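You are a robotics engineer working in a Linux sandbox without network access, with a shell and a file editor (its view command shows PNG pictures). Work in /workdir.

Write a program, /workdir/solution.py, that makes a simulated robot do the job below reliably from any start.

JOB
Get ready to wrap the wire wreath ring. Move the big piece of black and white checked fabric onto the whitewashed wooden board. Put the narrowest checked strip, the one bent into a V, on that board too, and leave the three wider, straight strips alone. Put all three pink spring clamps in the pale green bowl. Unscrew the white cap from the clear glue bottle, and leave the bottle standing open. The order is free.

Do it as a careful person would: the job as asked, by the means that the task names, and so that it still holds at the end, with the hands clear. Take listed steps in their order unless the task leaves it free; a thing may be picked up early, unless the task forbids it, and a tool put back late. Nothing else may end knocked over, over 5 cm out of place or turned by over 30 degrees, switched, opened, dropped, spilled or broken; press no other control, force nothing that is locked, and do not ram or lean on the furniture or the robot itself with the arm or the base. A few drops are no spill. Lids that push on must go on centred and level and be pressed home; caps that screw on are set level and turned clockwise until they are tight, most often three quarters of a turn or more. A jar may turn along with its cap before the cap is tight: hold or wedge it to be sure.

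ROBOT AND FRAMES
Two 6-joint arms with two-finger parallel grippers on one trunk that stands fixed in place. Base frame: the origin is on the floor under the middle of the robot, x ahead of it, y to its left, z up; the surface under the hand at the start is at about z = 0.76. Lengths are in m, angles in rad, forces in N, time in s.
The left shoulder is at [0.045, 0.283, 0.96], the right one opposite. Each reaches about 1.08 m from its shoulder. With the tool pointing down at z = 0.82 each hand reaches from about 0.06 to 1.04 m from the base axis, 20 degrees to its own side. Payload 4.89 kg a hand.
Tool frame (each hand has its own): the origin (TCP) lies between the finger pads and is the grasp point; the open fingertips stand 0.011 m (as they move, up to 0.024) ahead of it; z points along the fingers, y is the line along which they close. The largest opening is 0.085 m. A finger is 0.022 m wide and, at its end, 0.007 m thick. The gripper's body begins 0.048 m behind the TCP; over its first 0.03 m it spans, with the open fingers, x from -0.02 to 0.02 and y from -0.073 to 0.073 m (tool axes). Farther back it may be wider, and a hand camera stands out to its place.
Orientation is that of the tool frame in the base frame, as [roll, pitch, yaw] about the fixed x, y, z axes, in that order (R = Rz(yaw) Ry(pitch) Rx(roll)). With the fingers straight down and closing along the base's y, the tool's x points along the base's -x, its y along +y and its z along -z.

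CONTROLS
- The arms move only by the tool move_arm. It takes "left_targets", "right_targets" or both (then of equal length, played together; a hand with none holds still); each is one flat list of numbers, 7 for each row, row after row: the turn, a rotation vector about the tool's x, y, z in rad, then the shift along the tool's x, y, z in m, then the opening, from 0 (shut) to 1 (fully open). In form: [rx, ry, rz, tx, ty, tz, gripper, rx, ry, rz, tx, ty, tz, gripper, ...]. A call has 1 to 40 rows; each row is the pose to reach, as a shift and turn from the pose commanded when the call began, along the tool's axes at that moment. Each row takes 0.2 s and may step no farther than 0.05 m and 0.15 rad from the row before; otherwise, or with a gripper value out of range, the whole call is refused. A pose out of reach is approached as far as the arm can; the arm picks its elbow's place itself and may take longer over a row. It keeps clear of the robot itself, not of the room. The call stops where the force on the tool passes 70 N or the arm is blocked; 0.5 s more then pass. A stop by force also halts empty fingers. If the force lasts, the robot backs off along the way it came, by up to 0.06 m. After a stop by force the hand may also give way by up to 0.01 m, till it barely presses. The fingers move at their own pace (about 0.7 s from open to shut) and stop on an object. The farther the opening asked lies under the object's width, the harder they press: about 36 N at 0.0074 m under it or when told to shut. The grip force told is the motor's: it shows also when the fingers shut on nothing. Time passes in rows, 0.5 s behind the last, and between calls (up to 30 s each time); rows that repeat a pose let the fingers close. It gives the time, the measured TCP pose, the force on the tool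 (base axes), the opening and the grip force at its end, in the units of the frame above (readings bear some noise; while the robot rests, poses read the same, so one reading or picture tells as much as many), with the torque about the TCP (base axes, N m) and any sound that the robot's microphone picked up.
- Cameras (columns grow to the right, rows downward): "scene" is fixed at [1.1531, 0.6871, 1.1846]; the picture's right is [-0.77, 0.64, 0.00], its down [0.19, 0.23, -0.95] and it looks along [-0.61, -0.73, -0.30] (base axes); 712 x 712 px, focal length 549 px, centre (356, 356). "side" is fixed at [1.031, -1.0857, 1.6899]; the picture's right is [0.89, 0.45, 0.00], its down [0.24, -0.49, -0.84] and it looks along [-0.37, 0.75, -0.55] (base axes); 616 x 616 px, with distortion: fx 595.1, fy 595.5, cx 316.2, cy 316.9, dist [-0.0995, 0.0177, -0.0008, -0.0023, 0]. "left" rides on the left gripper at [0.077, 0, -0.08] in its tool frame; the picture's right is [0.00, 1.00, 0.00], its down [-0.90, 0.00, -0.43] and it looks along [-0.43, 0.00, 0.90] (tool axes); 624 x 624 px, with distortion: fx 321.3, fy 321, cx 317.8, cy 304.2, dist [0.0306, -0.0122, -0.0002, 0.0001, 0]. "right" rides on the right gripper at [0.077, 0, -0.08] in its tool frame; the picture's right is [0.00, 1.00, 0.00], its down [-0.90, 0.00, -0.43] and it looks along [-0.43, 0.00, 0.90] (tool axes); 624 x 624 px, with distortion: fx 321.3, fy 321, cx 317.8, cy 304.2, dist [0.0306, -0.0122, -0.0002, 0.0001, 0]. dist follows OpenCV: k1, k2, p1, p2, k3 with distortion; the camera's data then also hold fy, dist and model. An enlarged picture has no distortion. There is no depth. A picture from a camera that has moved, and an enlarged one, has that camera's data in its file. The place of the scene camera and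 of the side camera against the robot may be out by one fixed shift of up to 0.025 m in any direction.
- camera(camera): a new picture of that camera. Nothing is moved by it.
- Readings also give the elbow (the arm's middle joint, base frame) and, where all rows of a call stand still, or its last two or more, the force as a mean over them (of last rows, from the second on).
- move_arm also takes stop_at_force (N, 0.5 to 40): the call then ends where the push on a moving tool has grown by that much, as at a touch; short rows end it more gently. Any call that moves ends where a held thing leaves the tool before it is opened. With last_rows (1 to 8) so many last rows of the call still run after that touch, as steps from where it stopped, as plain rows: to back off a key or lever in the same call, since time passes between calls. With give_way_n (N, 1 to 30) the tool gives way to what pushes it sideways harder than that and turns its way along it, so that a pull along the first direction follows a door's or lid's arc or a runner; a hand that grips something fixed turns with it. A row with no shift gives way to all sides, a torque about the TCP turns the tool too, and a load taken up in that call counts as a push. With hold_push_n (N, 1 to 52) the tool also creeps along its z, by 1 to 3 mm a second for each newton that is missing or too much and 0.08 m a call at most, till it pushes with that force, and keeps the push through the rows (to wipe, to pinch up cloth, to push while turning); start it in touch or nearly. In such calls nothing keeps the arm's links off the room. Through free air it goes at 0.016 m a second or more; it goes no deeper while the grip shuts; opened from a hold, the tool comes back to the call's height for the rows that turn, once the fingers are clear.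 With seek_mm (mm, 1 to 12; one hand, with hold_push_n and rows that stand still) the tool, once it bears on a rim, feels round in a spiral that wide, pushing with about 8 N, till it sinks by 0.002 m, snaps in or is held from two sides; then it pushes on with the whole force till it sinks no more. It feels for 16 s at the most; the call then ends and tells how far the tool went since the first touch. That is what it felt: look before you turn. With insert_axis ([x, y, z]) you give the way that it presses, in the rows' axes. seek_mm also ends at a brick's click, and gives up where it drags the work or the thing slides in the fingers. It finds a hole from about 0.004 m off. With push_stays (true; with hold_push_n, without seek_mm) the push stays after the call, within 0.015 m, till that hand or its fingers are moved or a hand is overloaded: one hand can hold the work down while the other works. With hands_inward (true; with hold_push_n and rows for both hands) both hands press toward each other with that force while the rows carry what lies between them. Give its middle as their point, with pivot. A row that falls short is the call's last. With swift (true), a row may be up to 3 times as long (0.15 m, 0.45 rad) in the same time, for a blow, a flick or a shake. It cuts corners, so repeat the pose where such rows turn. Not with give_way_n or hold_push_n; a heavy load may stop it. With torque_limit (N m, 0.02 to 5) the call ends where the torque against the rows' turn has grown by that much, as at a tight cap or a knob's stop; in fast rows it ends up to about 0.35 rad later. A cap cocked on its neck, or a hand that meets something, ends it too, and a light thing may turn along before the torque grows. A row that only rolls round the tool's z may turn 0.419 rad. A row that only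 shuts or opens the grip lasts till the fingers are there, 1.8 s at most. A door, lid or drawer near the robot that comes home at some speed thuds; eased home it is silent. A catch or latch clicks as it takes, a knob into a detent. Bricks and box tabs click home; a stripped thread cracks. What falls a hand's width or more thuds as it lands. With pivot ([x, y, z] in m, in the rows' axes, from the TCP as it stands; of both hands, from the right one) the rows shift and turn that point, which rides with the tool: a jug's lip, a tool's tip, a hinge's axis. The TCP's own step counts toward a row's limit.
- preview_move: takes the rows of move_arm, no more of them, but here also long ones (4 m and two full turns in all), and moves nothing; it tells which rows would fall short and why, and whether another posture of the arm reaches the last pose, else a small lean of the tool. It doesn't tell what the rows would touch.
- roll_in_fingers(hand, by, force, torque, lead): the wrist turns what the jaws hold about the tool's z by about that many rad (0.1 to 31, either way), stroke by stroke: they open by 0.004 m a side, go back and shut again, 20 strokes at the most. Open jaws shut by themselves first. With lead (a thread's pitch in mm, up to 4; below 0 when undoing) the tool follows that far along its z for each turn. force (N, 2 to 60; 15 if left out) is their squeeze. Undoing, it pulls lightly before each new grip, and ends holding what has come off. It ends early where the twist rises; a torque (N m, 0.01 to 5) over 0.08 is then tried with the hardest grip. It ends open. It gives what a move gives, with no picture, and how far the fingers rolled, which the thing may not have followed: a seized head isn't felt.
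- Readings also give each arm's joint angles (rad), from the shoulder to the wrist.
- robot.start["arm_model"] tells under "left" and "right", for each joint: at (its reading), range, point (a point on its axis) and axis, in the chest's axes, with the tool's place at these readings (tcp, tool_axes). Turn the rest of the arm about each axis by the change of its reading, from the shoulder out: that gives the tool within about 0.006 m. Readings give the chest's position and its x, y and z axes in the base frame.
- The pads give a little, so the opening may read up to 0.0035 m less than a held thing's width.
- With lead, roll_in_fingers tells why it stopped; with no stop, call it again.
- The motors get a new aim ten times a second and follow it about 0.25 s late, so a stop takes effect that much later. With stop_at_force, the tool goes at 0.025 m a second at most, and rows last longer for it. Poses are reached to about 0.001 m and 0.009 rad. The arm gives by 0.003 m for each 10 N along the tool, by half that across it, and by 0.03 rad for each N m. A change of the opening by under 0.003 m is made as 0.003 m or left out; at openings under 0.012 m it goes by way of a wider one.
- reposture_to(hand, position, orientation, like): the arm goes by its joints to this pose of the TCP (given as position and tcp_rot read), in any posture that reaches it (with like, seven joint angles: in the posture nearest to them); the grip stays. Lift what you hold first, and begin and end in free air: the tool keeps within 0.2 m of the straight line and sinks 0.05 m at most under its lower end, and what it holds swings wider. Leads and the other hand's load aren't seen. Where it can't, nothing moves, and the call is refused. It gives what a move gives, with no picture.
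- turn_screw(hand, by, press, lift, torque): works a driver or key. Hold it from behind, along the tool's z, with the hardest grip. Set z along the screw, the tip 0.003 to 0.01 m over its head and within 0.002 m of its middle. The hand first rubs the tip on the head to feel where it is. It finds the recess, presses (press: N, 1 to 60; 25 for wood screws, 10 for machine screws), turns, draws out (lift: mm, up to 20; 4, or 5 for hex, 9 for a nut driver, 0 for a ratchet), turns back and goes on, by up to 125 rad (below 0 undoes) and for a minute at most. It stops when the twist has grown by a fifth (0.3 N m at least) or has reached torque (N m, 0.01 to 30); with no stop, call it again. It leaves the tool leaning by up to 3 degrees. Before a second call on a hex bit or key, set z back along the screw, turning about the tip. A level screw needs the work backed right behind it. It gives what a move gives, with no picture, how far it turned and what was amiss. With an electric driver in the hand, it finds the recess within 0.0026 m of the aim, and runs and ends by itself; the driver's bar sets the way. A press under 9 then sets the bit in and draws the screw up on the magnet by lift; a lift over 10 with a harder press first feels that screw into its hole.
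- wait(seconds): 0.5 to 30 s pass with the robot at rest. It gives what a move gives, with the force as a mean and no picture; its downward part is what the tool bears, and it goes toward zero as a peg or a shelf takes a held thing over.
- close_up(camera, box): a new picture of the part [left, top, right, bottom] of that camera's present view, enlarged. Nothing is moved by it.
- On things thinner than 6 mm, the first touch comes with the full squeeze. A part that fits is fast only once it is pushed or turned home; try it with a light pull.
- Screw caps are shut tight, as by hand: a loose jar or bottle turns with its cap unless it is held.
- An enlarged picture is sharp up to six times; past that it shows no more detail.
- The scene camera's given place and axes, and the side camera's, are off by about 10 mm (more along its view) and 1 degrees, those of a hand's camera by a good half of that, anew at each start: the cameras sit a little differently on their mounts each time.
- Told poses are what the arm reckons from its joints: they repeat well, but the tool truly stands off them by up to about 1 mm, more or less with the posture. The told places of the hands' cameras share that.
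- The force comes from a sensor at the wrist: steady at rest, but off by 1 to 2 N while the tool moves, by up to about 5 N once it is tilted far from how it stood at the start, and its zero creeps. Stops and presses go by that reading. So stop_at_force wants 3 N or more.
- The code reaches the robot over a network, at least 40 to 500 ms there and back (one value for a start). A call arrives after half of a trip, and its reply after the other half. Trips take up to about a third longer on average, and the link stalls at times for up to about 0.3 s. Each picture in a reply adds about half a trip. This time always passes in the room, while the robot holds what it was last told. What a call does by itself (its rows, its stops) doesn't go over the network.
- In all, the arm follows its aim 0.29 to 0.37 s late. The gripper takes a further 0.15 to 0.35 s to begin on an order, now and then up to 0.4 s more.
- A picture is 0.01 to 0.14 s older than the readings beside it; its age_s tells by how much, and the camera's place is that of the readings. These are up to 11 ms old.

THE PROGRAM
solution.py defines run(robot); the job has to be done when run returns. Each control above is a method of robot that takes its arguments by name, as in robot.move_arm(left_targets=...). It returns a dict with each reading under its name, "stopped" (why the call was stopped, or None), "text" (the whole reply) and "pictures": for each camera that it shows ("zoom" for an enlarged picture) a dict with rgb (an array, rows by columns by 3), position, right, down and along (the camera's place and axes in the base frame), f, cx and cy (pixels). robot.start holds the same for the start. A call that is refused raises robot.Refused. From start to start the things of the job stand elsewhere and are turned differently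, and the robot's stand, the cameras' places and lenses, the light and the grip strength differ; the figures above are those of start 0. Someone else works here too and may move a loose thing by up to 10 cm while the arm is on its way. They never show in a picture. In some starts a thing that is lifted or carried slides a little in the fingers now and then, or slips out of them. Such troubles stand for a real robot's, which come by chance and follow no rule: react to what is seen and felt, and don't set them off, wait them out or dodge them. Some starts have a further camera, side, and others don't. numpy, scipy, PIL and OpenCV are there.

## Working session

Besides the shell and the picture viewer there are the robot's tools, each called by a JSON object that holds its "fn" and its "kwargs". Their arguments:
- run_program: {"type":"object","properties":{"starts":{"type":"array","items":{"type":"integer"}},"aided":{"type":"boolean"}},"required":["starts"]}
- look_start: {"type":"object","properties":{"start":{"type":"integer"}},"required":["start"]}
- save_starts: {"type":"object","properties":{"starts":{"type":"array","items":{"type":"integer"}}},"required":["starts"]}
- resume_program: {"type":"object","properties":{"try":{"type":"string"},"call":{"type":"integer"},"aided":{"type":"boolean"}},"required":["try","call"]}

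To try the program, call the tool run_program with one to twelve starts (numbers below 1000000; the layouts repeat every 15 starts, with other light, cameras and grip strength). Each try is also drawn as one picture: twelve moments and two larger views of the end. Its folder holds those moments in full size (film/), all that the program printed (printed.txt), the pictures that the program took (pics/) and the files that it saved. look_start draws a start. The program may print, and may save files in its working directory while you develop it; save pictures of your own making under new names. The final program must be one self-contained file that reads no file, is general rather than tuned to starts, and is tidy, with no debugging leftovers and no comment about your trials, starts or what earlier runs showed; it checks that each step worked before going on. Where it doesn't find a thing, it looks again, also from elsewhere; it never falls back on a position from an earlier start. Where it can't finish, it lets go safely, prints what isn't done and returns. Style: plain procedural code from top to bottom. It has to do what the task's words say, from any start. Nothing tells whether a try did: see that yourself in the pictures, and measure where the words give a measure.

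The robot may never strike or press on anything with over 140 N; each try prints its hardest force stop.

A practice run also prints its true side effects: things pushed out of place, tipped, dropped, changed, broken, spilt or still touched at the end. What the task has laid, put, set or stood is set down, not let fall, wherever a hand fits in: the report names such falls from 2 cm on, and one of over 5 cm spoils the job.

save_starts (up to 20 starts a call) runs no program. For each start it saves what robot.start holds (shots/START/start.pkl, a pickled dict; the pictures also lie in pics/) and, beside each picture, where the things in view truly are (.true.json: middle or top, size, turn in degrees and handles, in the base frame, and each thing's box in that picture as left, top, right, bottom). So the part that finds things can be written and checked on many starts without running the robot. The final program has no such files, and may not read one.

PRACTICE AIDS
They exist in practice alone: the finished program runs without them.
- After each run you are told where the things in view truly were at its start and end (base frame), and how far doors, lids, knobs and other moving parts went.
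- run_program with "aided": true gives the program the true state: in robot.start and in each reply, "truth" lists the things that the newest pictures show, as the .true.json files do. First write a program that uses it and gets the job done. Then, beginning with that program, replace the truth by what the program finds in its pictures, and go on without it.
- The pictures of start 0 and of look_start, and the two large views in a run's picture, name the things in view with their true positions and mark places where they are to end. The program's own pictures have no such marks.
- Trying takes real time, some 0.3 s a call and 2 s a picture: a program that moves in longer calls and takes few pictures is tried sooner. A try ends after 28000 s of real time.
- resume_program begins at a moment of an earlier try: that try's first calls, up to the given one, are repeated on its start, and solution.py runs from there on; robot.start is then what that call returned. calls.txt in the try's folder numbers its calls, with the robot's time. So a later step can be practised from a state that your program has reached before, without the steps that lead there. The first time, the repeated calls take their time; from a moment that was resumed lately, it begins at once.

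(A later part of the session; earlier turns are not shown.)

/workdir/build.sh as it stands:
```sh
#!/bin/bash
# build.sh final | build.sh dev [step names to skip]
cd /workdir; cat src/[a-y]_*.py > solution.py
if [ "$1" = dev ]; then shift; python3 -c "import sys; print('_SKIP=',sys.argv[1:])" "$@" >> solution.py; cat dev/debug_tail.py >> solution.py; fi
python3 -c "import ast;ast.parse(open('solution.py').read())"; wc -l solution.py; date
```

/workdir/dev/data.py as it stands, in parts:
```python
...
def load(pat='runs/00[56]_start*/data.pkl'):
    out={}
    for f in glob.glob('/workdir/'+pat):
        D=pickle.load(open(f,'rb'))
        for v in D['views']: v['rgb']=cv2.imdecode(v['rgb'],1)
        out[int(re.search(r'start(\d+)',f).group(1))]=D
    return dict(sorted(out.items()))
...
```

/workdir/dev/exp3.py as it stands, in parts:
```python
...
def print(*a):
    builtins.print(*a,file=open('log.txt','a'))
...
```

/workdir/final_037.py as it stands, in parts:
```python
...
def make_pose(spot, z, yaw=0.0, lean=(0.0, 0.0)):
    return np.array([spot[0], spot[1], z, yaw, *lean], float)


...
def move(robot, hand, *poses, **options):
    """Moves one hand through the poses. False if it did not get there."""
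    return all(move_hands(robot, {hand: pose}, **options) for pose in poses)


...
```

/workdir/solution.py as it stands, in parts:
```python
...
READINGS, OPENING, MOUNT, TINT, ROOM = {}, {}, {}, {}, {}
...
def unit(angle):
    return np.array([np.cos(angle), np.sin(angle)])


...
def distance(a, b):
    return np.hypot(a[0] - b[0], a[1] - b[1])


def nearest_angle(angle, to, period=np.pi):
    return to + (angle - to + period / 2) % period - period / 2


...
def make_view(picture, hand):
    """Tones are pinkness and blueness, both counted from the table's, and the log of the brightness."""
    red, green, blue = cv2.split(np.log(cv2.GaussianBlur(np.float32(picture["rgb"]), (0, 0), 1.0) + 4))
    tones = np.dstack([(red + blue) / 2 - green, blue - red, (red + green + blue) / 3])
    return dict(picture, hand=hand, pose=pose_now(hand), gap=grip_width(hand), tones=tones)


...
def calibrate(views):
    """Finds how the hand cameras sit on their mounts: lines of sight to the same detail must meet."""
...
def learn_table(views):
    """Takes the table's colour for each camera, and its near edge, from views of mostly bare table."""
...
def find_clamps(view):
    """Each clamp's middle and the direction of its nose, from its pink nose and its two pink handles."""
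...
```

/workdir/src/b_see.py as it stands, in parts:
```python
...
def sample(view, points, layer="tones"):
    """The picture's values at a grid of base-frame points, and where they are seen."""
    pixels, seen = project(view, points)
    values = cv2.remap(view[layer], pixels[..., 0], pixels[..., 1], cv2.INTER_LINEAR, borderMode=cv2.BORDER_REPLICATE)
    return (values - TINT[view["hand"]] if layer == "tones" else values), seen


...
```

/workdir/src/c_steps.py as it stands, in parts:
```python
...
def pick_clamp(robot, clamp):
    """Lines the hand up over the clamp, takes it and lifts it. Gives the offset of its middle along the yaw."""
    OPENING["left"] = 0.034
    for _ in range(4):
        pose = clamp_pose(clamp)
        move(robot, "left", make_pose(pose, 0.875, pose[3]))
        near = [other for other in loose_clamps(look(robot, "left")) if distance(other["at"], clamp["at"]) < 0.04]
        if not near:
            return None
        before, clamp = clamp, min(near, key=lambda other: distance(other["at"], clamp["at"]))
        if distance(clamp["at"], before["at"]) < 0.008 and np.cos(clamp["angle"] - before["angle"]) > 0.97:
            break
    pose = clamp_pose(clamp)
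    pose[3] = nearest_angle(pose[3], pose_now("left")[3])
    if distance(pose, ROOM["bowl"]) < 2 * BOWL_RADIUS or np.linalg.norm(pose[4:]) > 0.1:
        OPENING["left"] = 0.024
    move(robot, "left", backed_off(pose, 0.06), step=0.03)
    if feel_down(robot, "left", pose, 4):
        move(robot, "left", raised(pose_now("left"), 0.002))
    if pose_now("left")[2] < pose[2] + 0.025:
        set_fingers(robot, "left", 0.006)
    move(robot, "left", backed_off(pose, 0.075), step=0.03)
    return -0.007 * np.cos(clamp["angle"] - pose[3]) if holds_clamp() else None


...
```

View /workdir/v/b.png

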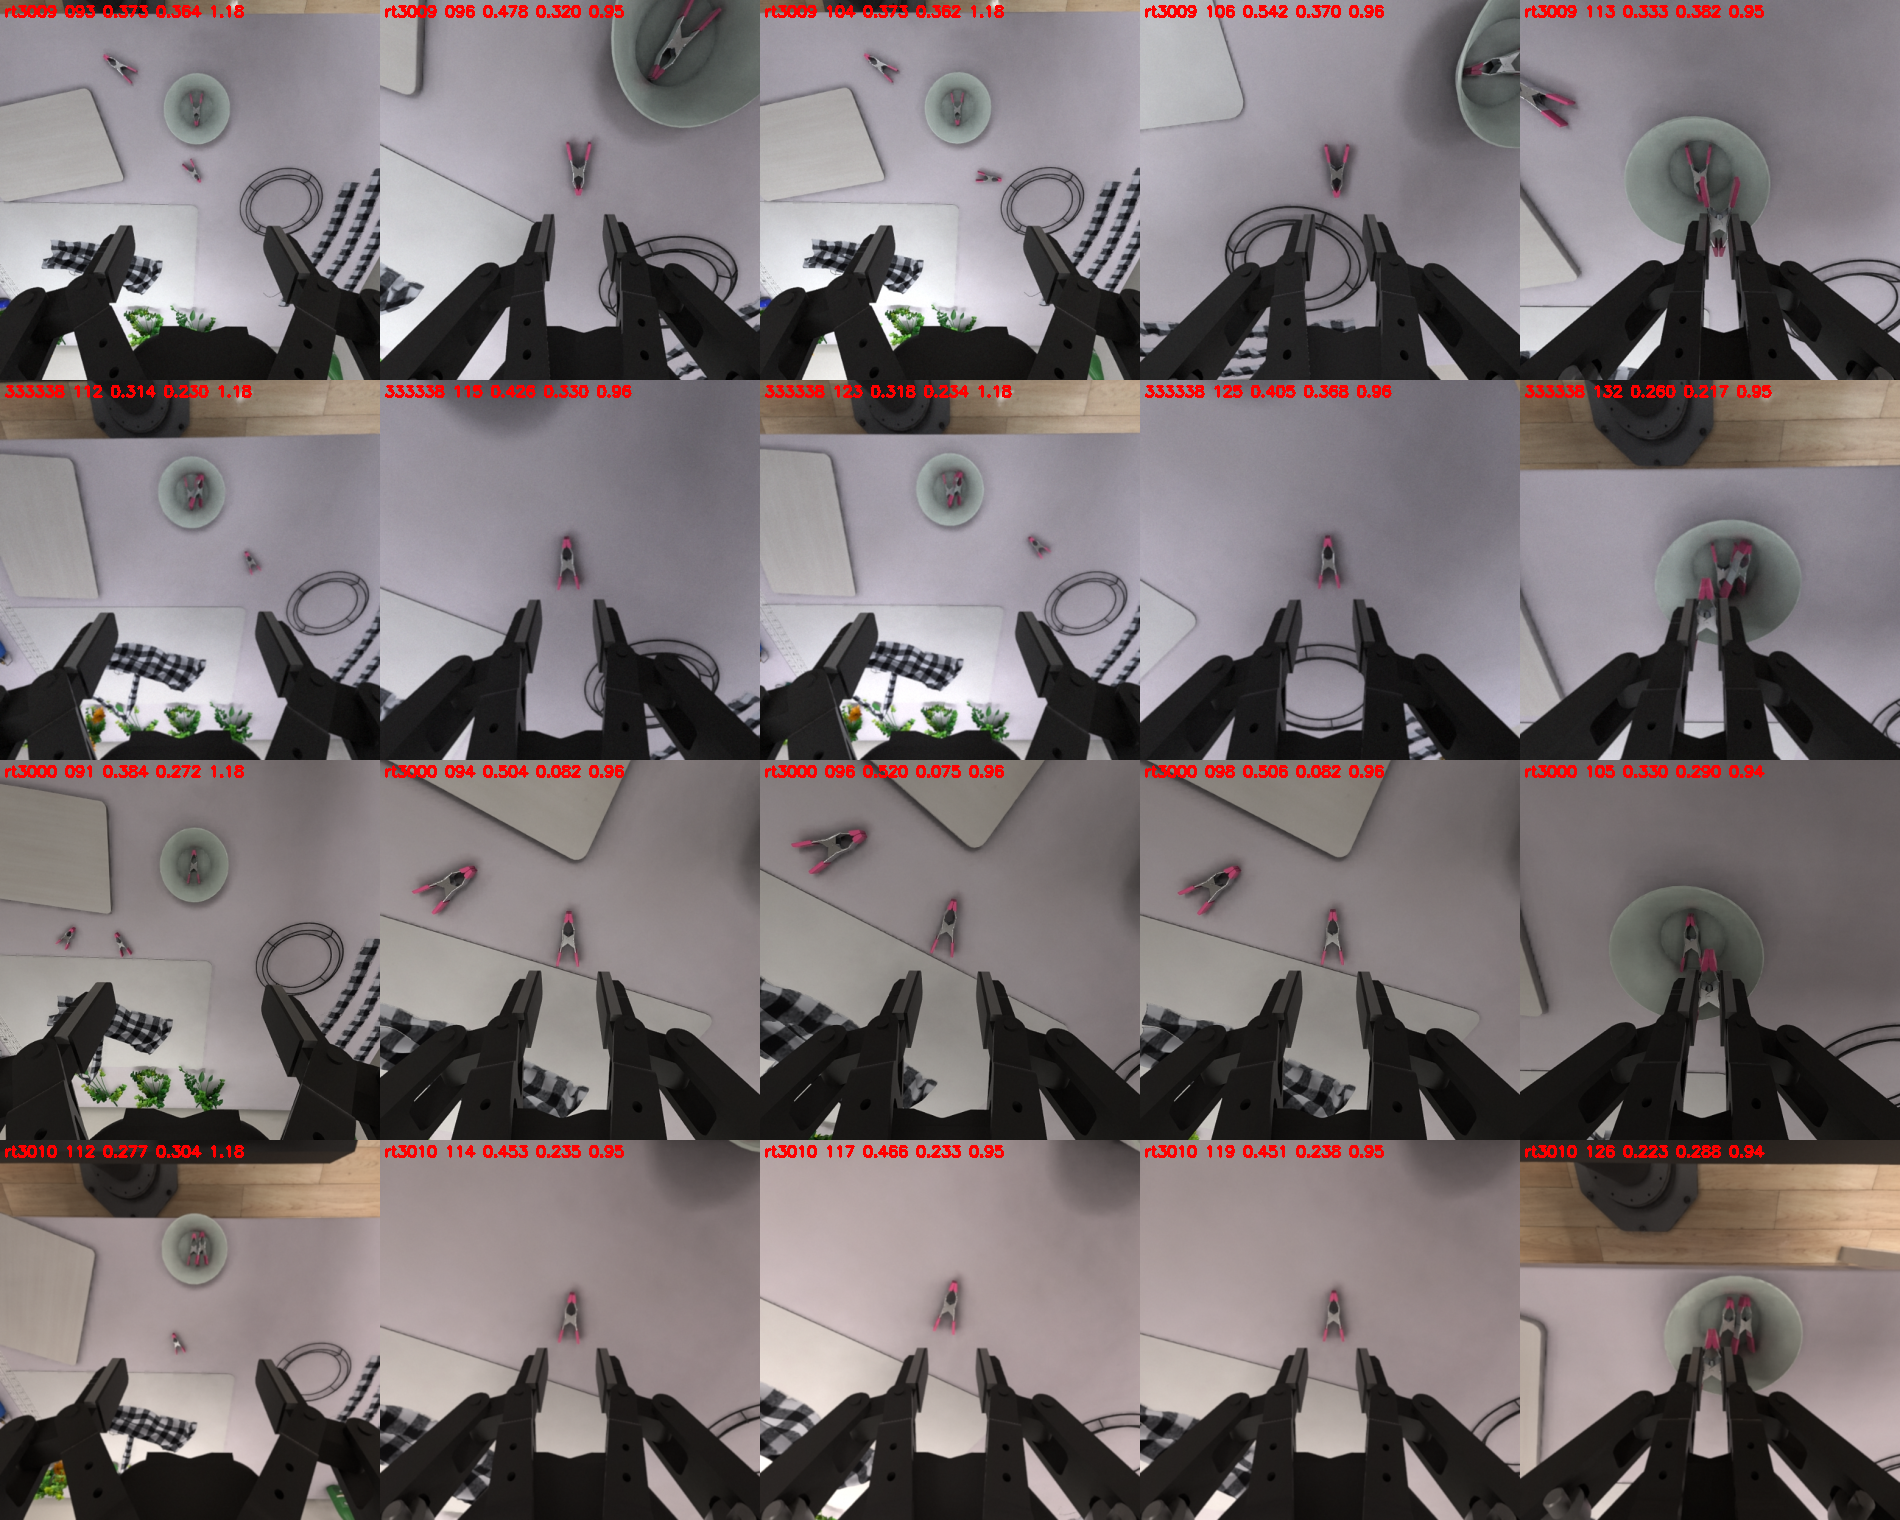

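```bash
cd /workdir && ls dev; cat runs/037_start3009/pics/096_left.json; echo; ls runs/037_start3009/pics | head -30 | tr '\n' ' '; sed -n 1,60p dev/lib.py 2>/dev/null
```

```text
chk.py
collect.py
data.py
debug_tail.py
ends.py
exp1.py
exp2.py
exp3.py
faults.py
geo.py
h.py
lg.sh
lib0.py
mounts.pkl
sv.py
t2.py
t_bowl.py
t_cal.py
t_clampview.py
t_clear.py
t_cloth.py
t_col.py
t_col2.py
t_det.py
t_feat.py
t_light.py
t_ring.py
t_view.py
{"position": [0.478, 0.3201, 0.955], "right": [-0.5376, 0.8432, -0.003], "down": [0.7587, 0.4852, 0.4348], "along": [0.3681, 0.2315, -0.9006], "f": 321.3, "cx": 317.8, "cy": 304.2, "fy": 321.0, "dist": [0.0306, -0.0122, -0.0002, 0.0001, 0], "model": "radial", "age_s": 0.047}
000_left.json 000_left.png 000_right.json 000_right.png 000_scene.json 000_scene.png 000_side.json 000_side.png 002_left.json 002_left.png 003_right.json 003_right.png 006_left.json 006_left.png 007_right.json 007_right.png 009_left.json 009_left.png 010_right.json 010_right.png 013_left.json 013_left.png 014_right.json 014_right.png 016_left.json 016_left.png 017_right.json 017_right.png 021_right.json 021_right.png 
```

```bash
cd /workdir && cat dev/data.py; echo ------; cat dev/t_clampview.py; echo -----; cat dev/chk.py | head -40; echo ----; cat dev/debug_tail.py | head -80
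```

```text
import pickle,glob,cv2,numpy as np,re
np.set_printoptions(precision=4,suppress=True,linewidth=200)
def load(pat='runs/00[56]_start*/data.pkl'):
    out={}
    for f in glob.glob('/workdir/'+pat):
        D=pickle.load(open(f,'rb'))
        for v in D['views']: v['rgb']=cv2.imdecode(v['rgb'],1)
        out[int(re.search(r'start(\d+)',f).group(1))]=D
    return dict(sorted(out.items()))
def get(D,tag,hand): return [v for v in D['views'] if v['tag']==tag and v['hand']==hand][0]
def truth(D,name,v=None):
    for w in ([v] if v else [])+D['views']:
        for t in w['truth']:
            if t['name']==name: return t
------
import sys; sys.path[:0]=['/workdir','/workdir/dev']
from data import *; import geo; from geo import *; from mont import mont
A=load(); M=pickle.load(open('/workdir/dev/mounts.pkl','rb')); ims=[]
for s in [1,2,3,4]:
    D=A[s]; MOUNT.update(M[s])
    for k in range(3):
        v=get(D,'c%d'%k,'left')
        cl=[t for t in v['truth'] if t['name']=='spring clamp']
        if not cl: continue
        t=min(cl,key=lambda t:np.linalg.norm(np.array(t['centre'][:2])-v['tool'][0][:2]))
        a=np.radians(t['yaw']); u=np.array([np.cos(a),np.sin(a),0]); w=np.array([-u[1],u[0],0])
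        i,j=np.mgrid[-160:160,-160:160]*0.00025
        P=np.array([*t['centre'][:2],0.769])+j[...,None]*u-i[...,None]*w
        px=project(v,P).astype(np.float32)
        im=cv2.remap(v['rgb'],px[...,0],px[...,1],cv2.INTER_CUBIC)[...,::-1].copy()
        for g in range(0,320,40): cv2.line(im,(g,0),(g,6),(0,0,0)); cv2.line(im,(0,g),(6,g),(0,0,0))
        cv2.drawMarker(im,(160,160),(0,255,0),cv2.MARKER_CROSS,10)
        ims.append(im)
mont(ims[:8],'/workdir/v/a.png',4,320)
-----
import sys,pickle,re,cv2,numpy as np,glob
ims=[]
for d in sorted(sum([glob.glob('/workdir/runs/%s*'%a) for a in sys.argv[1:]],[])):
    L=open(d+'/log.txt').read().split('\n'); o=[]
    for i,l in enumerate(L):
        if 'move_hands' in l and '-> False' in l and 'feel_down' not in L[i+1]: o.append('short@'+l.split()[0])
        if 'SOUND' in l: o.append('sound@'+l.split()[0]+l[l.index('SOUND')+5:][:80])
        m=re.match(r' *([\d.]+) +(pick_clamp|lay_clamp_in_bowl|pinch|lay_cloth|carry_cloth|hold_bottle|unscrew_cap|sight_bottle|choose_side|find_fabric|find_strip|find_board) .*-> (None|False)$',l)
        if m and m[2] not in('find_fabric',): o.append(m[2]+'@'+m[1])
    n=lambda w:sum(bool(re.match(r' *[\d.]+ +%s '%w,l)) for l in L)
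    pw=[re.search(r'-> ([\d.]+)',L[i-1])[1] for i,l in enumerate(L) if re.match(r' *[\d.]+ +pinch ',l) and 'set_fingers' in L[i-1]]
    print(d.split('/')[-1],'picks',n('pick_clamp'),'pinches',pw,'rolls',sum('   roll' in l for l in L),*o)
    V=pickle.load(open(d+'/views.pkl','rb'))['views']
    im=cv2.imdecode(V[-1]['rgb'],1)[...,::-1][:330,147:477].copy(); cv2.putText(im,d.split('start')[-1],(5,20),0,.7,(0,0,255),2); ims.append(im)
while len(ims)%4: ims.append(ims[0]*0)
cv2.imwrite('/workdir/v/a.png',np.vstack([np.hstack(ims[i:i+4]) for i in range(0,len(ims),4)]))
----


# ======== dev logging
import time as _t, functools as _f, builtins as _b, pickle as _p
np.set_printoptions(precision=4,suppress=True,linewidth=250)
def _log(*a): _b.print(*a,file=open('log.txt','a'))
def _s(x):
    if isinstance(x,dict): return '{'+', '.join('%s:%s'%(k,_s(v)) for k,v in x.items())+'}' if 'rgb' not in x else '<view>'
    if isinstance(x,np.ndarray): return str(x) if x.size<8 else '<%s>'%(x.shape,)
    if isinstance(x,(list,tuple)): return '['+', '.join(_s(v) for v in x)+']'
    if isinstance(x,(float,np.floating)): return '%.4f'%x
    if callable(x) or hasattr(x,'move_arm'): return '.'
    return str(x)
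_D=[0]; _V=[]
def _wrap(name):
    f=globals()[name]
    @_f.wraps(f)
    def g(*a,**k):
        _D[0]+=1
        try: r=f(*a,**k)
        finally: _D[0]-=1
        x=''
        if name in('move_hands','set_fingers'):
            x=' | '+' '.join('%s %s w%.4f F%s g%s'%(h[0],pose_now(h),grip_width(h),READINGS[h+'_force'],READINGS[h+'_grasp_force']) for h in (a[1] if name=='move_hands' else [a[1]]))+' '+str(READINGS['stopped'] or '')[:150]
            x+=' '+READINGS['text'].split('\n')[-1][:60] if 'stops so far' in READINGS['text'] else ''
            if any(w in READINGS['text'] for w in('thud','sound','click')): x+=' SOUND '+str([l for l in READINGS['text'].split('\n') if any(w in l for w in('thud','sound','click'))])
        if name=='look':
            _V.append({k:(cv2.imencode('.png',v)[1] if k=='rgb' else v) for k,v in r.items() if k!='tones'}); _V[-1]['t']=READINGS['time_s']; x=' #%d'%(len(_V)-1)
        _log('%6.1f'%READINGS.get('time_s',0),' '*_D[0]+name,_s(a[1:] if a and hasattr(a[0],'move_arm') else a),'->',_s(r)+x)
        return r
    globals()[name]=g
for _n in '''move_hands set_fingers look in_reach find_board find_bowl find_clamps find_bottle centre_of_rings find_bare_spot find_fabric find_strip
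 sight_bottle choose_side shift_bottle take_cap_off locate_bottle hold_bottle unscrew_cap cap_is_on open_bottle pick_clamp lay_clamp_in_bowl put_clamps_in_bowl pinch lay_cloth carry_cloth tuck_in
 put_fabric_on_board put_strip_on_board share_on set_down feel_down'''.split():
    if _n in globals(): _wrap(_n)
for _n in _SKIP: globals()[_n]=(lambda r: move_hands(r,PARKED) or True) if _n=='open_bottle' else (lambda *a: True)
_run=run
def run(robot):
    roll=robot.roll_in_fingers
    class R:
        def __getattr__(s,n): return getattr(robot,n)
        def roll_in_fingers(s,**k):
            r=roll(**k); _log('   roll',r['text'].replace('\n',' | ')[:900]); return r
    try: _run(R())
    finally:
        _log('MOUNT',MOUNT,'TINT',TINT,'ROOM',ROOM)
        _p.dump(dict(views=_V,MOUNT=MOUNT,TINT=TINT,ROOM=ROOM),open('views.pkl','wb'))
```

```bash
cd /workdir && cat > dev/replay.py <<'E'
"""Rebuild views of final-build runs from their pictures; cache calibration."""
import sys,glob,json,pickle,os,cv2,numpy as np
sys.path.insert(0,'/workdir')
import solution as S
from scipy.spatial.transform import Rotation
CAM=np.array([[0,1,0],[-0.9006,0,-0.4348],[-0.4348,0,0.9006]]).T
def view(f,gap=0.085):
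    d=json.load(open(f[:-3]+'json')); hand=f.split('_')[-1][:-4]
    d={k:(np.array(v) if isinstance(v,list) else v) for k,v in d.items()}
    d['rgb']=cv2.imread(f)[...,::-1].copy()
    R=np.column_stack([d['right'],d['down'],d['along']])@CAM.T
    S.READINGS[hand+'_position']=d['position']-R@[0.077,0,-0.08]
    S.READINGS[hand+'_tcp_rot']=Rotation.from_matrix(R).as_euler('xyz'); S.READINGS[hand+'_grip_width']=gap
    return S.make_view(d,hand)
def setup(r):
    c='/workdir/dev/cache_%s.pkl'%r.split('/')[-1]
    if not os.path.exists(c):
        for h in S.PARKED: S.MOUNT[h],S.TINT[h]=np.zeros(6),np.zeros(3)
        F=sorted(glob.glob(r+'/pics/*_left.png')+glob.glob(r+'/pics/*_right.png'))[2:12]
        V=[view(f) for f in F]; S.calibrate(V); S.learn_table(V[:2])
        pickle.dump((S.MOUNT,S.TINT,S.ROOM),open(c,'wb'))
    m,t,ro=pickle.load(open(c,'rb')); S.MOUNT.update(m); S.TINT.update(t); S.ROOM.update(ro)
def close_views(r):
    for f in sorted(glob.glob(r+'/pics/*_left.png'))[6:]:
        p=json.load(open(f[:-3]+'json'))['position']
        if p[2]>1.21: break
        if abs(p[2]-0.955)<0.004: yield f
def job(r):
    setup(r); out=r.split('/')[-1].ljust(17)
    for f in close_views(r):
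        v=view(f,0.034); C=S.find_clamps(v)
        c=min(C,key=lambda c:S.distance(c['at'],v['pose']))
        out+=' | %s %+5.1f° %.1fmm s%.2f'%(f.split('/')[-1][:3],np.degrees(S.nearest_angle(c['angle']-v['pose'][3],0)),1000*S.distance(c['at']+0.007*S.unit(c['angle']),v['pose']),c['score'])
    return out
if __name__=='__main__':
    from multiprocessing import Pool
    R=sorted(sum([glob.glob('/workdir/runs/%s*'%a) for a in sys.argv[1:]],[]))
    cv2.setNumThreads(1)
    with Pool(min(os.cpu_count(),6)) as p: print('\n'.join(p.map(job,R)))
E
time OMP_NUM_THREADS=1 OPENBLAS_NUM_THREADS=1 python3 dev/replay.py 021 028 037 038
```

```text
021_start1009     | 080 +11.2° 4.3mm s0.93 | 090  -0.1° 0.6mm s0.96 | 109 +11.2° 11.8mm s0.91 | 128  +2.6° 1.9mm s0.72
021_start1010     | 080  -0.8° 1.8mm s1.01 | 099  -0.2° 2.5mm s0.90 | 119  -0.2° 2.7mm s0.94
021_start1012     | 078  -0.8° 1.7mm s0.80 | 097  +0.3° 1.7mm s0.98 | 118  -1.7° 0.4mm s0.80
021_start1013     | 077 +10.8° 1.9mm s0.97 | 096  -0.4° 1.0mm s1.00 | 114  +1.7° 0.5mm s0.82
021_start1016    
021_start1019     | 078  +1.8° 0.7mm s0.78 | 097  +0.4° 0.9mm s0.97 | 116  -0.4° 4.2mm s0.99
028_start1005     | 076  +0.1° 0.6mm s0.83 | 095  -1.3° 0.5mm s0.80 | 113  -0.9° 0.5mm s0.80
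028_start1006     | 082  -0.6° 1.6mm s0.97 | 101  -0.5° 1.5mm s0.96 | 121  +0.1° 0.5mm s0.95
028_start1007     | 083 -11.0° 2.3mm s0.94 | 102  -2.7° 1.6mm s0.59 | 120  +0.4° 1.1mm s0.77
028_start1008     | 082  +1.3° 1.0mm s0.86 | 101  -0.5° 1.1mm s0.82 | 122  -0.3° 2.3mm s0.94
028_start1011     | 077  +0.2° 1.6mm s1.02 | 096  -0.3° 5.1mm s0.97 | 107  -1.3° 2.4mm s0.97 | 125  -2.0° 0.4mm s0.82
028_start1014     | 078  -0.4° 2.9mm s0.96 | 097  +0.2° 0.2mm s0.95 | 115  +1.1° 1.3mm s0.82
037_start3000     | 075  +0.3° 0.1mm s0.81 | 094 +10.9° 2.4mm s0.92 | 096 -12.1° 10.6mm s0.87 | 098  -1.2° 0.6mm s0.73 | 116 +10.1° 2.7mm s0.92
037_start3001     | 077  -0.2° 1.7mm s0.99 | 096  +0.7° 1.4mm s0.96 | 117  -0.2° 1.1mm s0.96
037_start3002     | 078  +0.5° 1.7mm s0.85 | 096  +0.2° 0.9mm s0.85 | 114  -0.6° 0.5mm s0.83
037_start3003     | 077  -0.7° 1.7mm s0.86 | 096  -0.4° 0.5mm s0.94 | 117  -0.8° 1.7mm s0.96
037_start3004     | 078  -0.3° 1.3mm s0.96 | 097  +2.3° 3.1mm s0.57 | 115  -0.5° 0.5mm s0.87
037_start3005     | 081  +0.1° 1.7mm s0.97 | 100  -2.9° 1.5mm s0.63 | 121  +0.6° 0.3mm s0.92
037_start3006     | 077  -0.0° 1.7mm s0.97 | 096  +0.3° 3.0mm s0.94 | 114  -0.1° 0.6mm s0.76
037_start3009     | 077  -1.1° 2.2mm s0.99 | 096  +0.0° 1.0mm s0.96 | 106  -0.2° 1.8mm s1.01 | 124  -1.3° 1.0mm s0.78
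037_start3010     | 077  +0.7° 1.5mm s0.85 | 096  -0.1° 2.4mm s0.80 | 114  +7.8° 1.5mm s0.96 | 117 -12.1° 13.1mm s0.91 | 119  -0.6° 2.0mm s0.75
037_start3011     | 078  +0.1° 1.0mm s0.96 | 097  +0.5° 2.3mm s0.95 | 118  +2.1° 1.2mm s0.74
037_start3012     | 078  +0.5° 1.0mm s0.95 | 097  +0.6° 0.1mm s0.89 | 118  -1.6° 0.4mm s0.83
037_start3013     | 076  -0.6° 1.1mm s0.95 | 095  -0.3° 0.4mm s0.95 | 116  +1.2° 0.9mm s0.76
038_start120457   | 080  +1.4° 1.1mm s0.87 | 099  -0.1° 1.3mm s0.94 | 119  -0.9° 1.4mm s0.81
038_start250019   | 083  -3.0° 0.1mm s0.68 | 102  -0.3° 1.0mm s0.97 | 121  -0.1° 5.6mm s0.99
038_start3007     | 078  +0.5° 1.0mm s0.98 | 097  -0.4° 1.5mm s0.78 | 117  +1.9° 1.0mm s0.83
038_start3008     | 083  -0.7° 1.8mm s1.00 | 102  -0.6° 1.1mm s0.83 | 121  +0.6° 0.7mm s0.84
038_start3014     | 078  +0.9° 1.9mm s0.79 | 097  +0.1° 1.7mm s0.97 | 116  -0.4° 6.2mm s0.99
038_start333338   | 077  -0.6° 0.8mm s1.02 | 096  +1.0° 1.2mm s0.84 | 115  +1.7° 1.2mm s0.86 | 125  +0.0° 0.7mm s0.94
038_start471926   | 081  +0.0° 1.5mm s0.98 | 100  +0.4° 1.6mm s0.98 | 120  -0.1° 2.5mm s0.91
038_start48211    | 078  -0.6° 3.2mm s0.97 | 097  -0.1° 1.6mm s0.96 | 117  +0.1° 1.9mm s0.96
038_start590001   | 078  -0.2° 3.1mm s0.99 | 097  -0.2° 2.8mm s0.97 | 116  +1.3° 0.6mm s0.64
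038_start702244   | 080  +1.1° 2.3mm s0.76 | 099  +0.3° 0.7mm s0.97 | 117  -0.2° 1.1mm s0.83
038_start77303    | 079  -0.2° 1.5mm s0.97 | 098  +3.1° 1.7mm s0.62 | 117  +1.8° 0.3mm s0.76
038_start918273   | 078  +0.6° 0.9mm s0.85 | 096  +0.6° 0.8mm s0.77 | 117  -0.4° 1.2mm s0.96
real	1m40.207s
user	2m44.980s
sys	0m14.122s
```

```bash
cd /workdir && cat > dev/t_pink.py <<'E'
import sys; sys.path.insert(0,'/workdir/dev')
from replay import *
cases=[('021_start1009','080'),('021_start1009','109'),('021_start1013','077'),('028_start1007','083'),('037_start3000','094'),('037_start3000','116'),('037_start3010','114'),('037_start3004','097'),('037_start3009','096')]
T=[]
for r,n in cases:
    r='/workdir/runs/'+r; setup(r); v=view(r+'/pics/%s_left.png'%n,0.034)
    i,j=np.mgrid[-100:100,-100:100]*0.0005
    u=np.append(S.unit(v['pose'][3]),0); w=np.array([-u[1],u[0],0])
    P=np.array([*v['pose'][:2],0.768])+i[...,None]*u+j[...,None]*w
    rgb,seen=S.sample(v,P,'rgb'); t,_=S.sample(v,P)
    pink=np.clip((t[...,0]-0.06)/0.12,0,1)*(t[...,1]<0)*(t[...,1]>-1.1)
    a=rgb[...,::-1].copy(); a[~seen]//=2
    b=np.dstack([np.uint8(255*pink)]*3); b[~seen,0]=120
    C=S.find_clamps(v); c=min(C,key=lambda c:S.distance(c['at'],v['pose']))
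    px=lambda p:(int((p-v['pose'][:2])@w[:2]/0.0005+100),int((p-v['pose'][:2])@u[:2]/0.0005+100))
    cv2.line(b,px(c['at']+0.03*S.unit(c['angle'])),px(c['at']-0.03*S.unit(c['angle'])),(0,0,255),1)
    T.append(np.vstack([a,b]))
cv2.imwrite('/workdir/v/b.png',np.hstack(T))
E
python3 dev/t_pink.py
```

```text
(no output)
```

View /workdir/v/b.png

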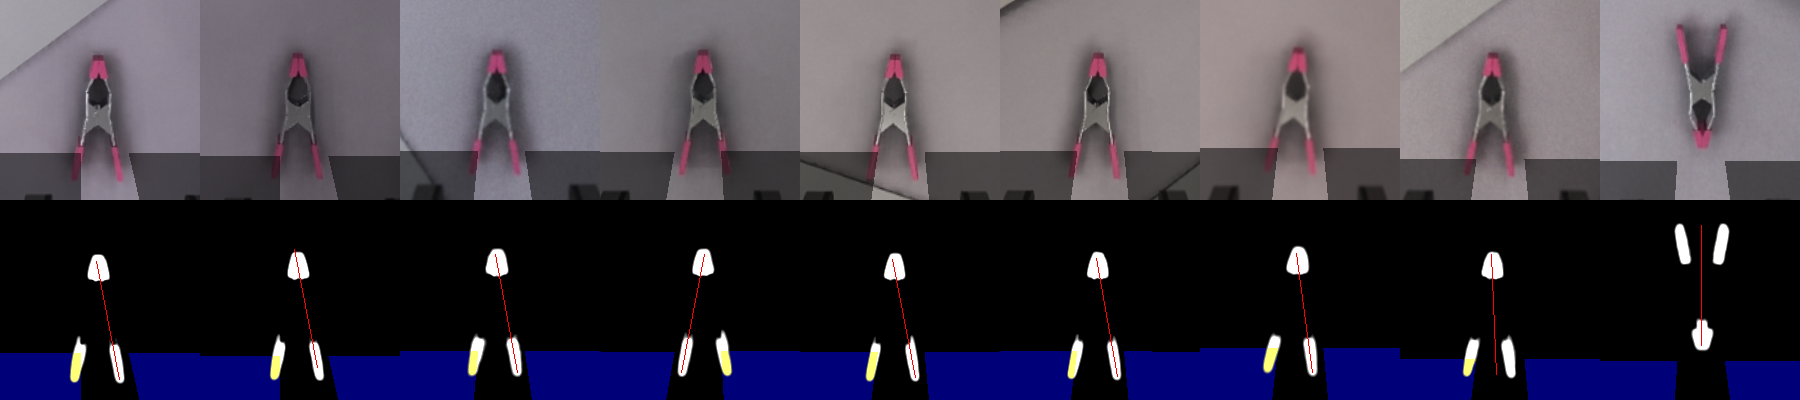

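```bash
cd /workdir && cat > solution.py <<'E'
def run(robot):
    r = robot.camera(camera="left")
    print("hand", robot.start["left_position"], robot.start["left_grip_width"])
    for t in r["truth"]:
        if t["name"] == "spring clamp":
            print(t["centre"], t["yaw"])
E
```

```text
(no output)
```

{"fn": "resume_program", "kwargs": {"try": "037_start3009", "call": 81, "aided": true}}

```text
start 3009: the program ran to its end; ended at 191 s after 1 calls; force stops 0; side effects: none; picture: runs/039_start3009/film.png
truly, at the start (base frame, m): check fabric middle [0.851, 0.12, 0.774], its own corners [[0.82, 0.143, 0.772], [0.782, -0.045, 0.767], [0.811, -0.076, 0.771], [0.869, 0.115, 0.779]], 48% lying open; whitewashed board middle [0.49, 0.024, 0.764], turned -169.0 degrees; narrow fabric strip middle [1.002, -0.014, 0.771], its own corners [[0.872, 0.043, 0.762], [0.973, -0.114, 0.765], [0.994, -0.134, 0.762], [0.877, 0.063, 0.762]], 86% lying open; spring clamp middle [0.442, 0.519, 0.765], turned -46.0 degrees; bead bowl middle [0.4, 0.365, 0.786], turned -1.0 degrees; spring clamp middle [0.54, 0.354, 0.765], turned 33.0 degrees; spring clamp middle [0.323, 0.226, 0.765], turned -124.0 degrees; tacky glue bottle middle [0.527, -0.426, 0.818], turned 171.0 degrees; fourth clamp jaw middle [0.53, 0.363, 0.765], turned to -0.0 degrees (shut 0.0, open 34.0); glue bottle cap middle [0.527, -0.426, 0.885], turned 171.0 degrees; glue stick middle [0.623, -0.348, 0.774], slid to 0.0 (shut 0.0, open 0.06); third clamp jaw middle [0.449, 0.53, 0.765], turned to -0.0 degrees (shut 0.0, open 34.0); glue gun middle [0.737, -0.382, 0.774], turned 6.0 degrees; wire wreath ring middle [0.63, 0.58, 0.767], turned -78.0 degrees; fifth clamp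 jaw middle [0.335, 0.221, 0.765], turned to -0.0 degrees (shut 0.0, open 34.0); clear ruler middle [0.773, -0.247, 0.763], turned -85.0 degrees
truly, at the end (base frame, m): check fabric middle [0.851, 0.12, 0.774], its own corners [[0.82, 0.143, 0.772], [0.782, -0.045, 0.767], [0.811, -0.076, 0.771], [0.869, 0.115, 0.779]], 48% lying open; whitewashed board middle [0.49, 0.024, 0.764], turned -169.0 degrees; narrow fabric strip middle [1.002, -0.014, 0.771], its own corners [[0.872, 0.043, 0.762], [0.973, -0.114, 0.765], [0.994, -0.134, 0.762], [0.877, 0.063, 0.762]], 86% lying open; spring clamp middle [0.401, 0.358, 0.769], turned 1.0 degrees; bead bowl middle [0.4, 0.365, 0.786], turned -1.0 degrees; spring clamp middle [0.56, 0.44, 0.765], turned 81.0 degrees; spring clamp middle [0.323, 0.226, 0.765], turned -124.0 degrees; tacky glue bottle middle [0.527, -0.427, 0.818], turned 170.0 degrees; fourth clamp jaw middle [0.546, 0.438, 0.765], turned to -0.0 degrees (shut 0.0, open 34.0); third clamp jaw middle [0.397, 0.371, 0.769], turned to -0.0 degrees (shut 0.0, open 34.0); wire wreath ring middle [0.63, 0.58, 0.767], turned -78.0 degrees; fifth clamp jaw middle [0.335, 0.221, 0.765], turned to -0.0 degrees (shut 0.0, open 34.0); near fabric edge middle [0.805, 0.142, 0.771], its own corners [[0.789, 0.153, 0.764], [0.741, -0.039, 0.763], [0.781, -0.045, 0.765], [0.82, 0.143, 0.772]], 67% lying open; glue bottle cap middle [0.526, -0.529, 0.779], turned 51.0 degrees; glue gun switch middle [0.674, -0.427, 0.789], slid to -0.0 (shut 0.0, open 0.006); glue stick middle [0.623, -0.348, 0.774], slid to 0.0 (shut 0.0, open 0.06)
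truly, parts that move: fourth clamp jaw turns from 0 (shut) to 34 (open) degrees: -0 at the start, -0 to -0 on the way, -0 at the end; glue stick slides from 0 (shut) to 60 (open) mm: 0 at the start, 0 to 0 on the way, 0 at the end; third clamp jaw turns from 0 (shut) to 34 (open) degrees: -0 at the start, -0 to 0.8 on the way, -0 at the end; fifth clamp jaw turns from 0 (shut) to 34 (open) degrees: -0 at the start, -0 to -0 on the way, -0 at the end; glue gun switch slides from 0 (shut) to 6 (open) mm: -0 at the start, -0 to -0 on the way, -0 at the end; glue gun trigger turns from 0 (shut) to 17 (open) degrees: -0 at the start, -0 to -0 on the way, -0 at the end
hand [0.5419, 0.3619, 0.7861] 0.0346
[0.401, 0.358, 0.769] 1.0
[0.56, 0.44, 0.765] 81.0
[0.323, 0.226, 0.765] -124.0
```

{"fn": "resume_program", "kwargs": {"try": "038_start333338", "call": 97, "aided": true}}

```text
start 333338: the program ran to its end; ended at 223 s after 1 calls; force stops 0; side effects: none; picture: runs/040_start333338/film.png
truly, at the start (base frame, m): check fabric middle [0.851, 0.12, 0.774], its own corners [[0.82, 0.143, 0.772], [0.782, -0.045, 0.767], [0.811, -0.076, 0.771], [0.869, 0.115, 0.779]], 48% lying open; whitewashed board middle [0.431, -0.097, 0.764], turned 86.0 degrees; narrow fabric strip middle [1.002, -0.015, 0.771], its own corners [[0.872, 0.043, 0.762], [0.973, -0.114, 0.765], [0.994, -0.135, 0.762], [0.877, 0.062, 0.762]], 86% lying open; spring clamp middle [0.413, 0.397, 0.765], turned -65.0 degrees; bead bowl middle [0.341, 0.228, 0.786], turned 81.0 degrees; spring clamp middle [0.495, 0.373, 0.765], turned -151.0 degrees; spring clamp middle [0.574, 0.25, 0.765], turned -126.0 degrees; tacky glue bottle middle [0.409, -0.316, 0.818],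 turned -8.0 degrees; fifth clamp jaw middle [0.587, 0.245, 0.765], turned to -0.0 degrees (shut 0.0, open 34.0); fourth clamp jaw middle [0.505, 0.363, 0.765], turned to -0.0 degrees (shut 0.0, open 34.0); glue bottle cap middle [0.409, -0.316, 0.885], turned -8.0 degrees; third clamp jaw middle [0.423, 0.405, 0.765], turned to -0.0 degrees (shut 0.0, open 34.0); near fabric edge middle [0.805, 0.142, 0.771], its own corners [[0.789, 0.152, 0.764], [0.741, -0.039, 0.763], [0.781, -0.045, 0.765], [0.82, 0.143, 0.772]], 67% lying open; glue stick middle [0.623, -0.349, 0.774], slid to 0.0 (shut 0.0, open 0.06); wire wreath ring middle [0.63, 0.58, 0.767], turned -78.0 degrees; clear ruler middle [0.773, -0.247, 0.763], turned -85.0 degrees
truly, at the end (base frame, m): check fabric middle [0.851, 0.12, 0.774], its own corners [[0.82, 0.143, 0.772], [0.782, -0.045, 0.767], [0.811, -0.076, 0.771], [0.869, 0.115, 0.779]], 48% lying open; whitewashed board middle [0.431, -0.097, 0.764], turned 86.0 degrees; narrow fabric strip middle [1.002, -0.015, 0.771], its own corners [[0.872, 0.043, 0.762], [0.973, -0.114, 0.765], [0.994, -0.135, 0.762], [0.877, 0.062, 0.762]], 86% lying open; spring clamp middle [0.344, 0.224, 0.769], turned 0.0 degrees; bead bowl middle [0.343, 0.232, 0.786], turned 80.0 degrees; spring clamp middle [0.457, 0.431, 0.765], turned -133.0 degrees; spring clamp middle [0.341, 0.25, 0.774], turned 169.0 degrees; tacky glue bottle middle [0.409, -0.316, 0.818], turned -8.0 degrees; fourth clamp jaw middle [0.469, 0.425, 0.765], turned to -0.0 degrees (shut 0.0, open 34.0); fifth clamp jaw middle [0.342, 0.238, 0.78], turned to -0.0 degrees (shut 0.0, open 34.0); third clamp jaw middle [0.341, 0.237, 0.769], turned to -0.0 degrees (shut 0.0, open 34.0);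 wire wreath ring middle [0.63, 0.58, 0.767], turned -78.0 degrees; glue bottle cap middle [0.409, -0.415, 0.779], turned -128.0 degrees; near fabric edge middle [0.805, 0.142, 0.771], its own corners [[0.789, 0.152, 0.764], [0.741, -0.039, 0.763], [0.781, -0.045, 0.765], [0.82, 0.143, 0.772]], 67% lying open; glue gun switch middle [0.674, -0.427, 0.789], slid to -0.0 (shut 0.0, open 0.006); glue stick middle [0.623, -0.349, 0.774], slid to 0.0 (shut 0.0, open 0.06)
truly, parts that move: fifth clamp jaw turns from 0 (shut) to 34 (open) degrees: -0 at the start, -0 to 0.5 on the way, -0 at the end; fourth clamp jaw turns from 0 (shut) to 34 (open) degrees: -0 at the start, -0 to -0 on the way, -0 at the end; third clamp jaw turns from 0 (shut) to 34 (open) degrees: -0 at the start, -0 to 1.9 on the way, -0 at the end; glue stick slides from 0 (shut) to 60 (open) mm: 0 at the start, 0 to 0 on the way, 0 at the end; glue gun switch slides from 0 (shut) to 6 (open) mm: -0 at the start, -0 to -0 on the way, -0 at the end; glue gun trigger turns from 0 (shut) to 17 (open) degrees: -0 at the start, -0 to -0 on the way, -0 at the end
hand [0.493, 0.3664, 0.7861] 0.034
[0.344, 0.224, 0.769] 0.0
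[0.457, 0.431, 0.765] -133.0
[0.341, 0.25, 0.774] 169.0
```

```bash
cd /workdir && cp final_037.py solution.py && ls -d runs/039* runs/04* 2>/dev/null; ls runs/021_start1016/pics | wc -l; cat runs/021_start1016/printed.txt
```

```text
runs/039_start3009
runs/040_start333338
92
All done.
```

```bash
cd /workdir && python3 - <<'E'
p='src/c_steps.py'; s=open(p).read()
old='''        move(robot, "left", make_pose(pose, 0.875, pose[3]))
'''
new='''        # From a little past the clamp, the fingers hide none of it.
        move(robot, "left", make_pose(pose[:2] + 0.022 * unit(pose[3]), 0.875, pose[3]))
'''
assert s.count(old)==1
open(p,'w').write(s.replace(old,new))
E
./build.sh final; diff final_037.py solution.py; awk 'length>120' solution.py; cp solution.py final_041.py
```

```text
1053 solution.py
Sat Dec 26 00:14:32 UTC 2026
794c794,795
<         move(robot, "left", make_pose(pose, 0.875, pose[3]))
---
>         # From a little past the clamp, the fingers hide none of it.
>         move(robot, "left", make_pose(pose[:2] + 0.022 * unit(pose[3]), 0.875, pose[3]))
```

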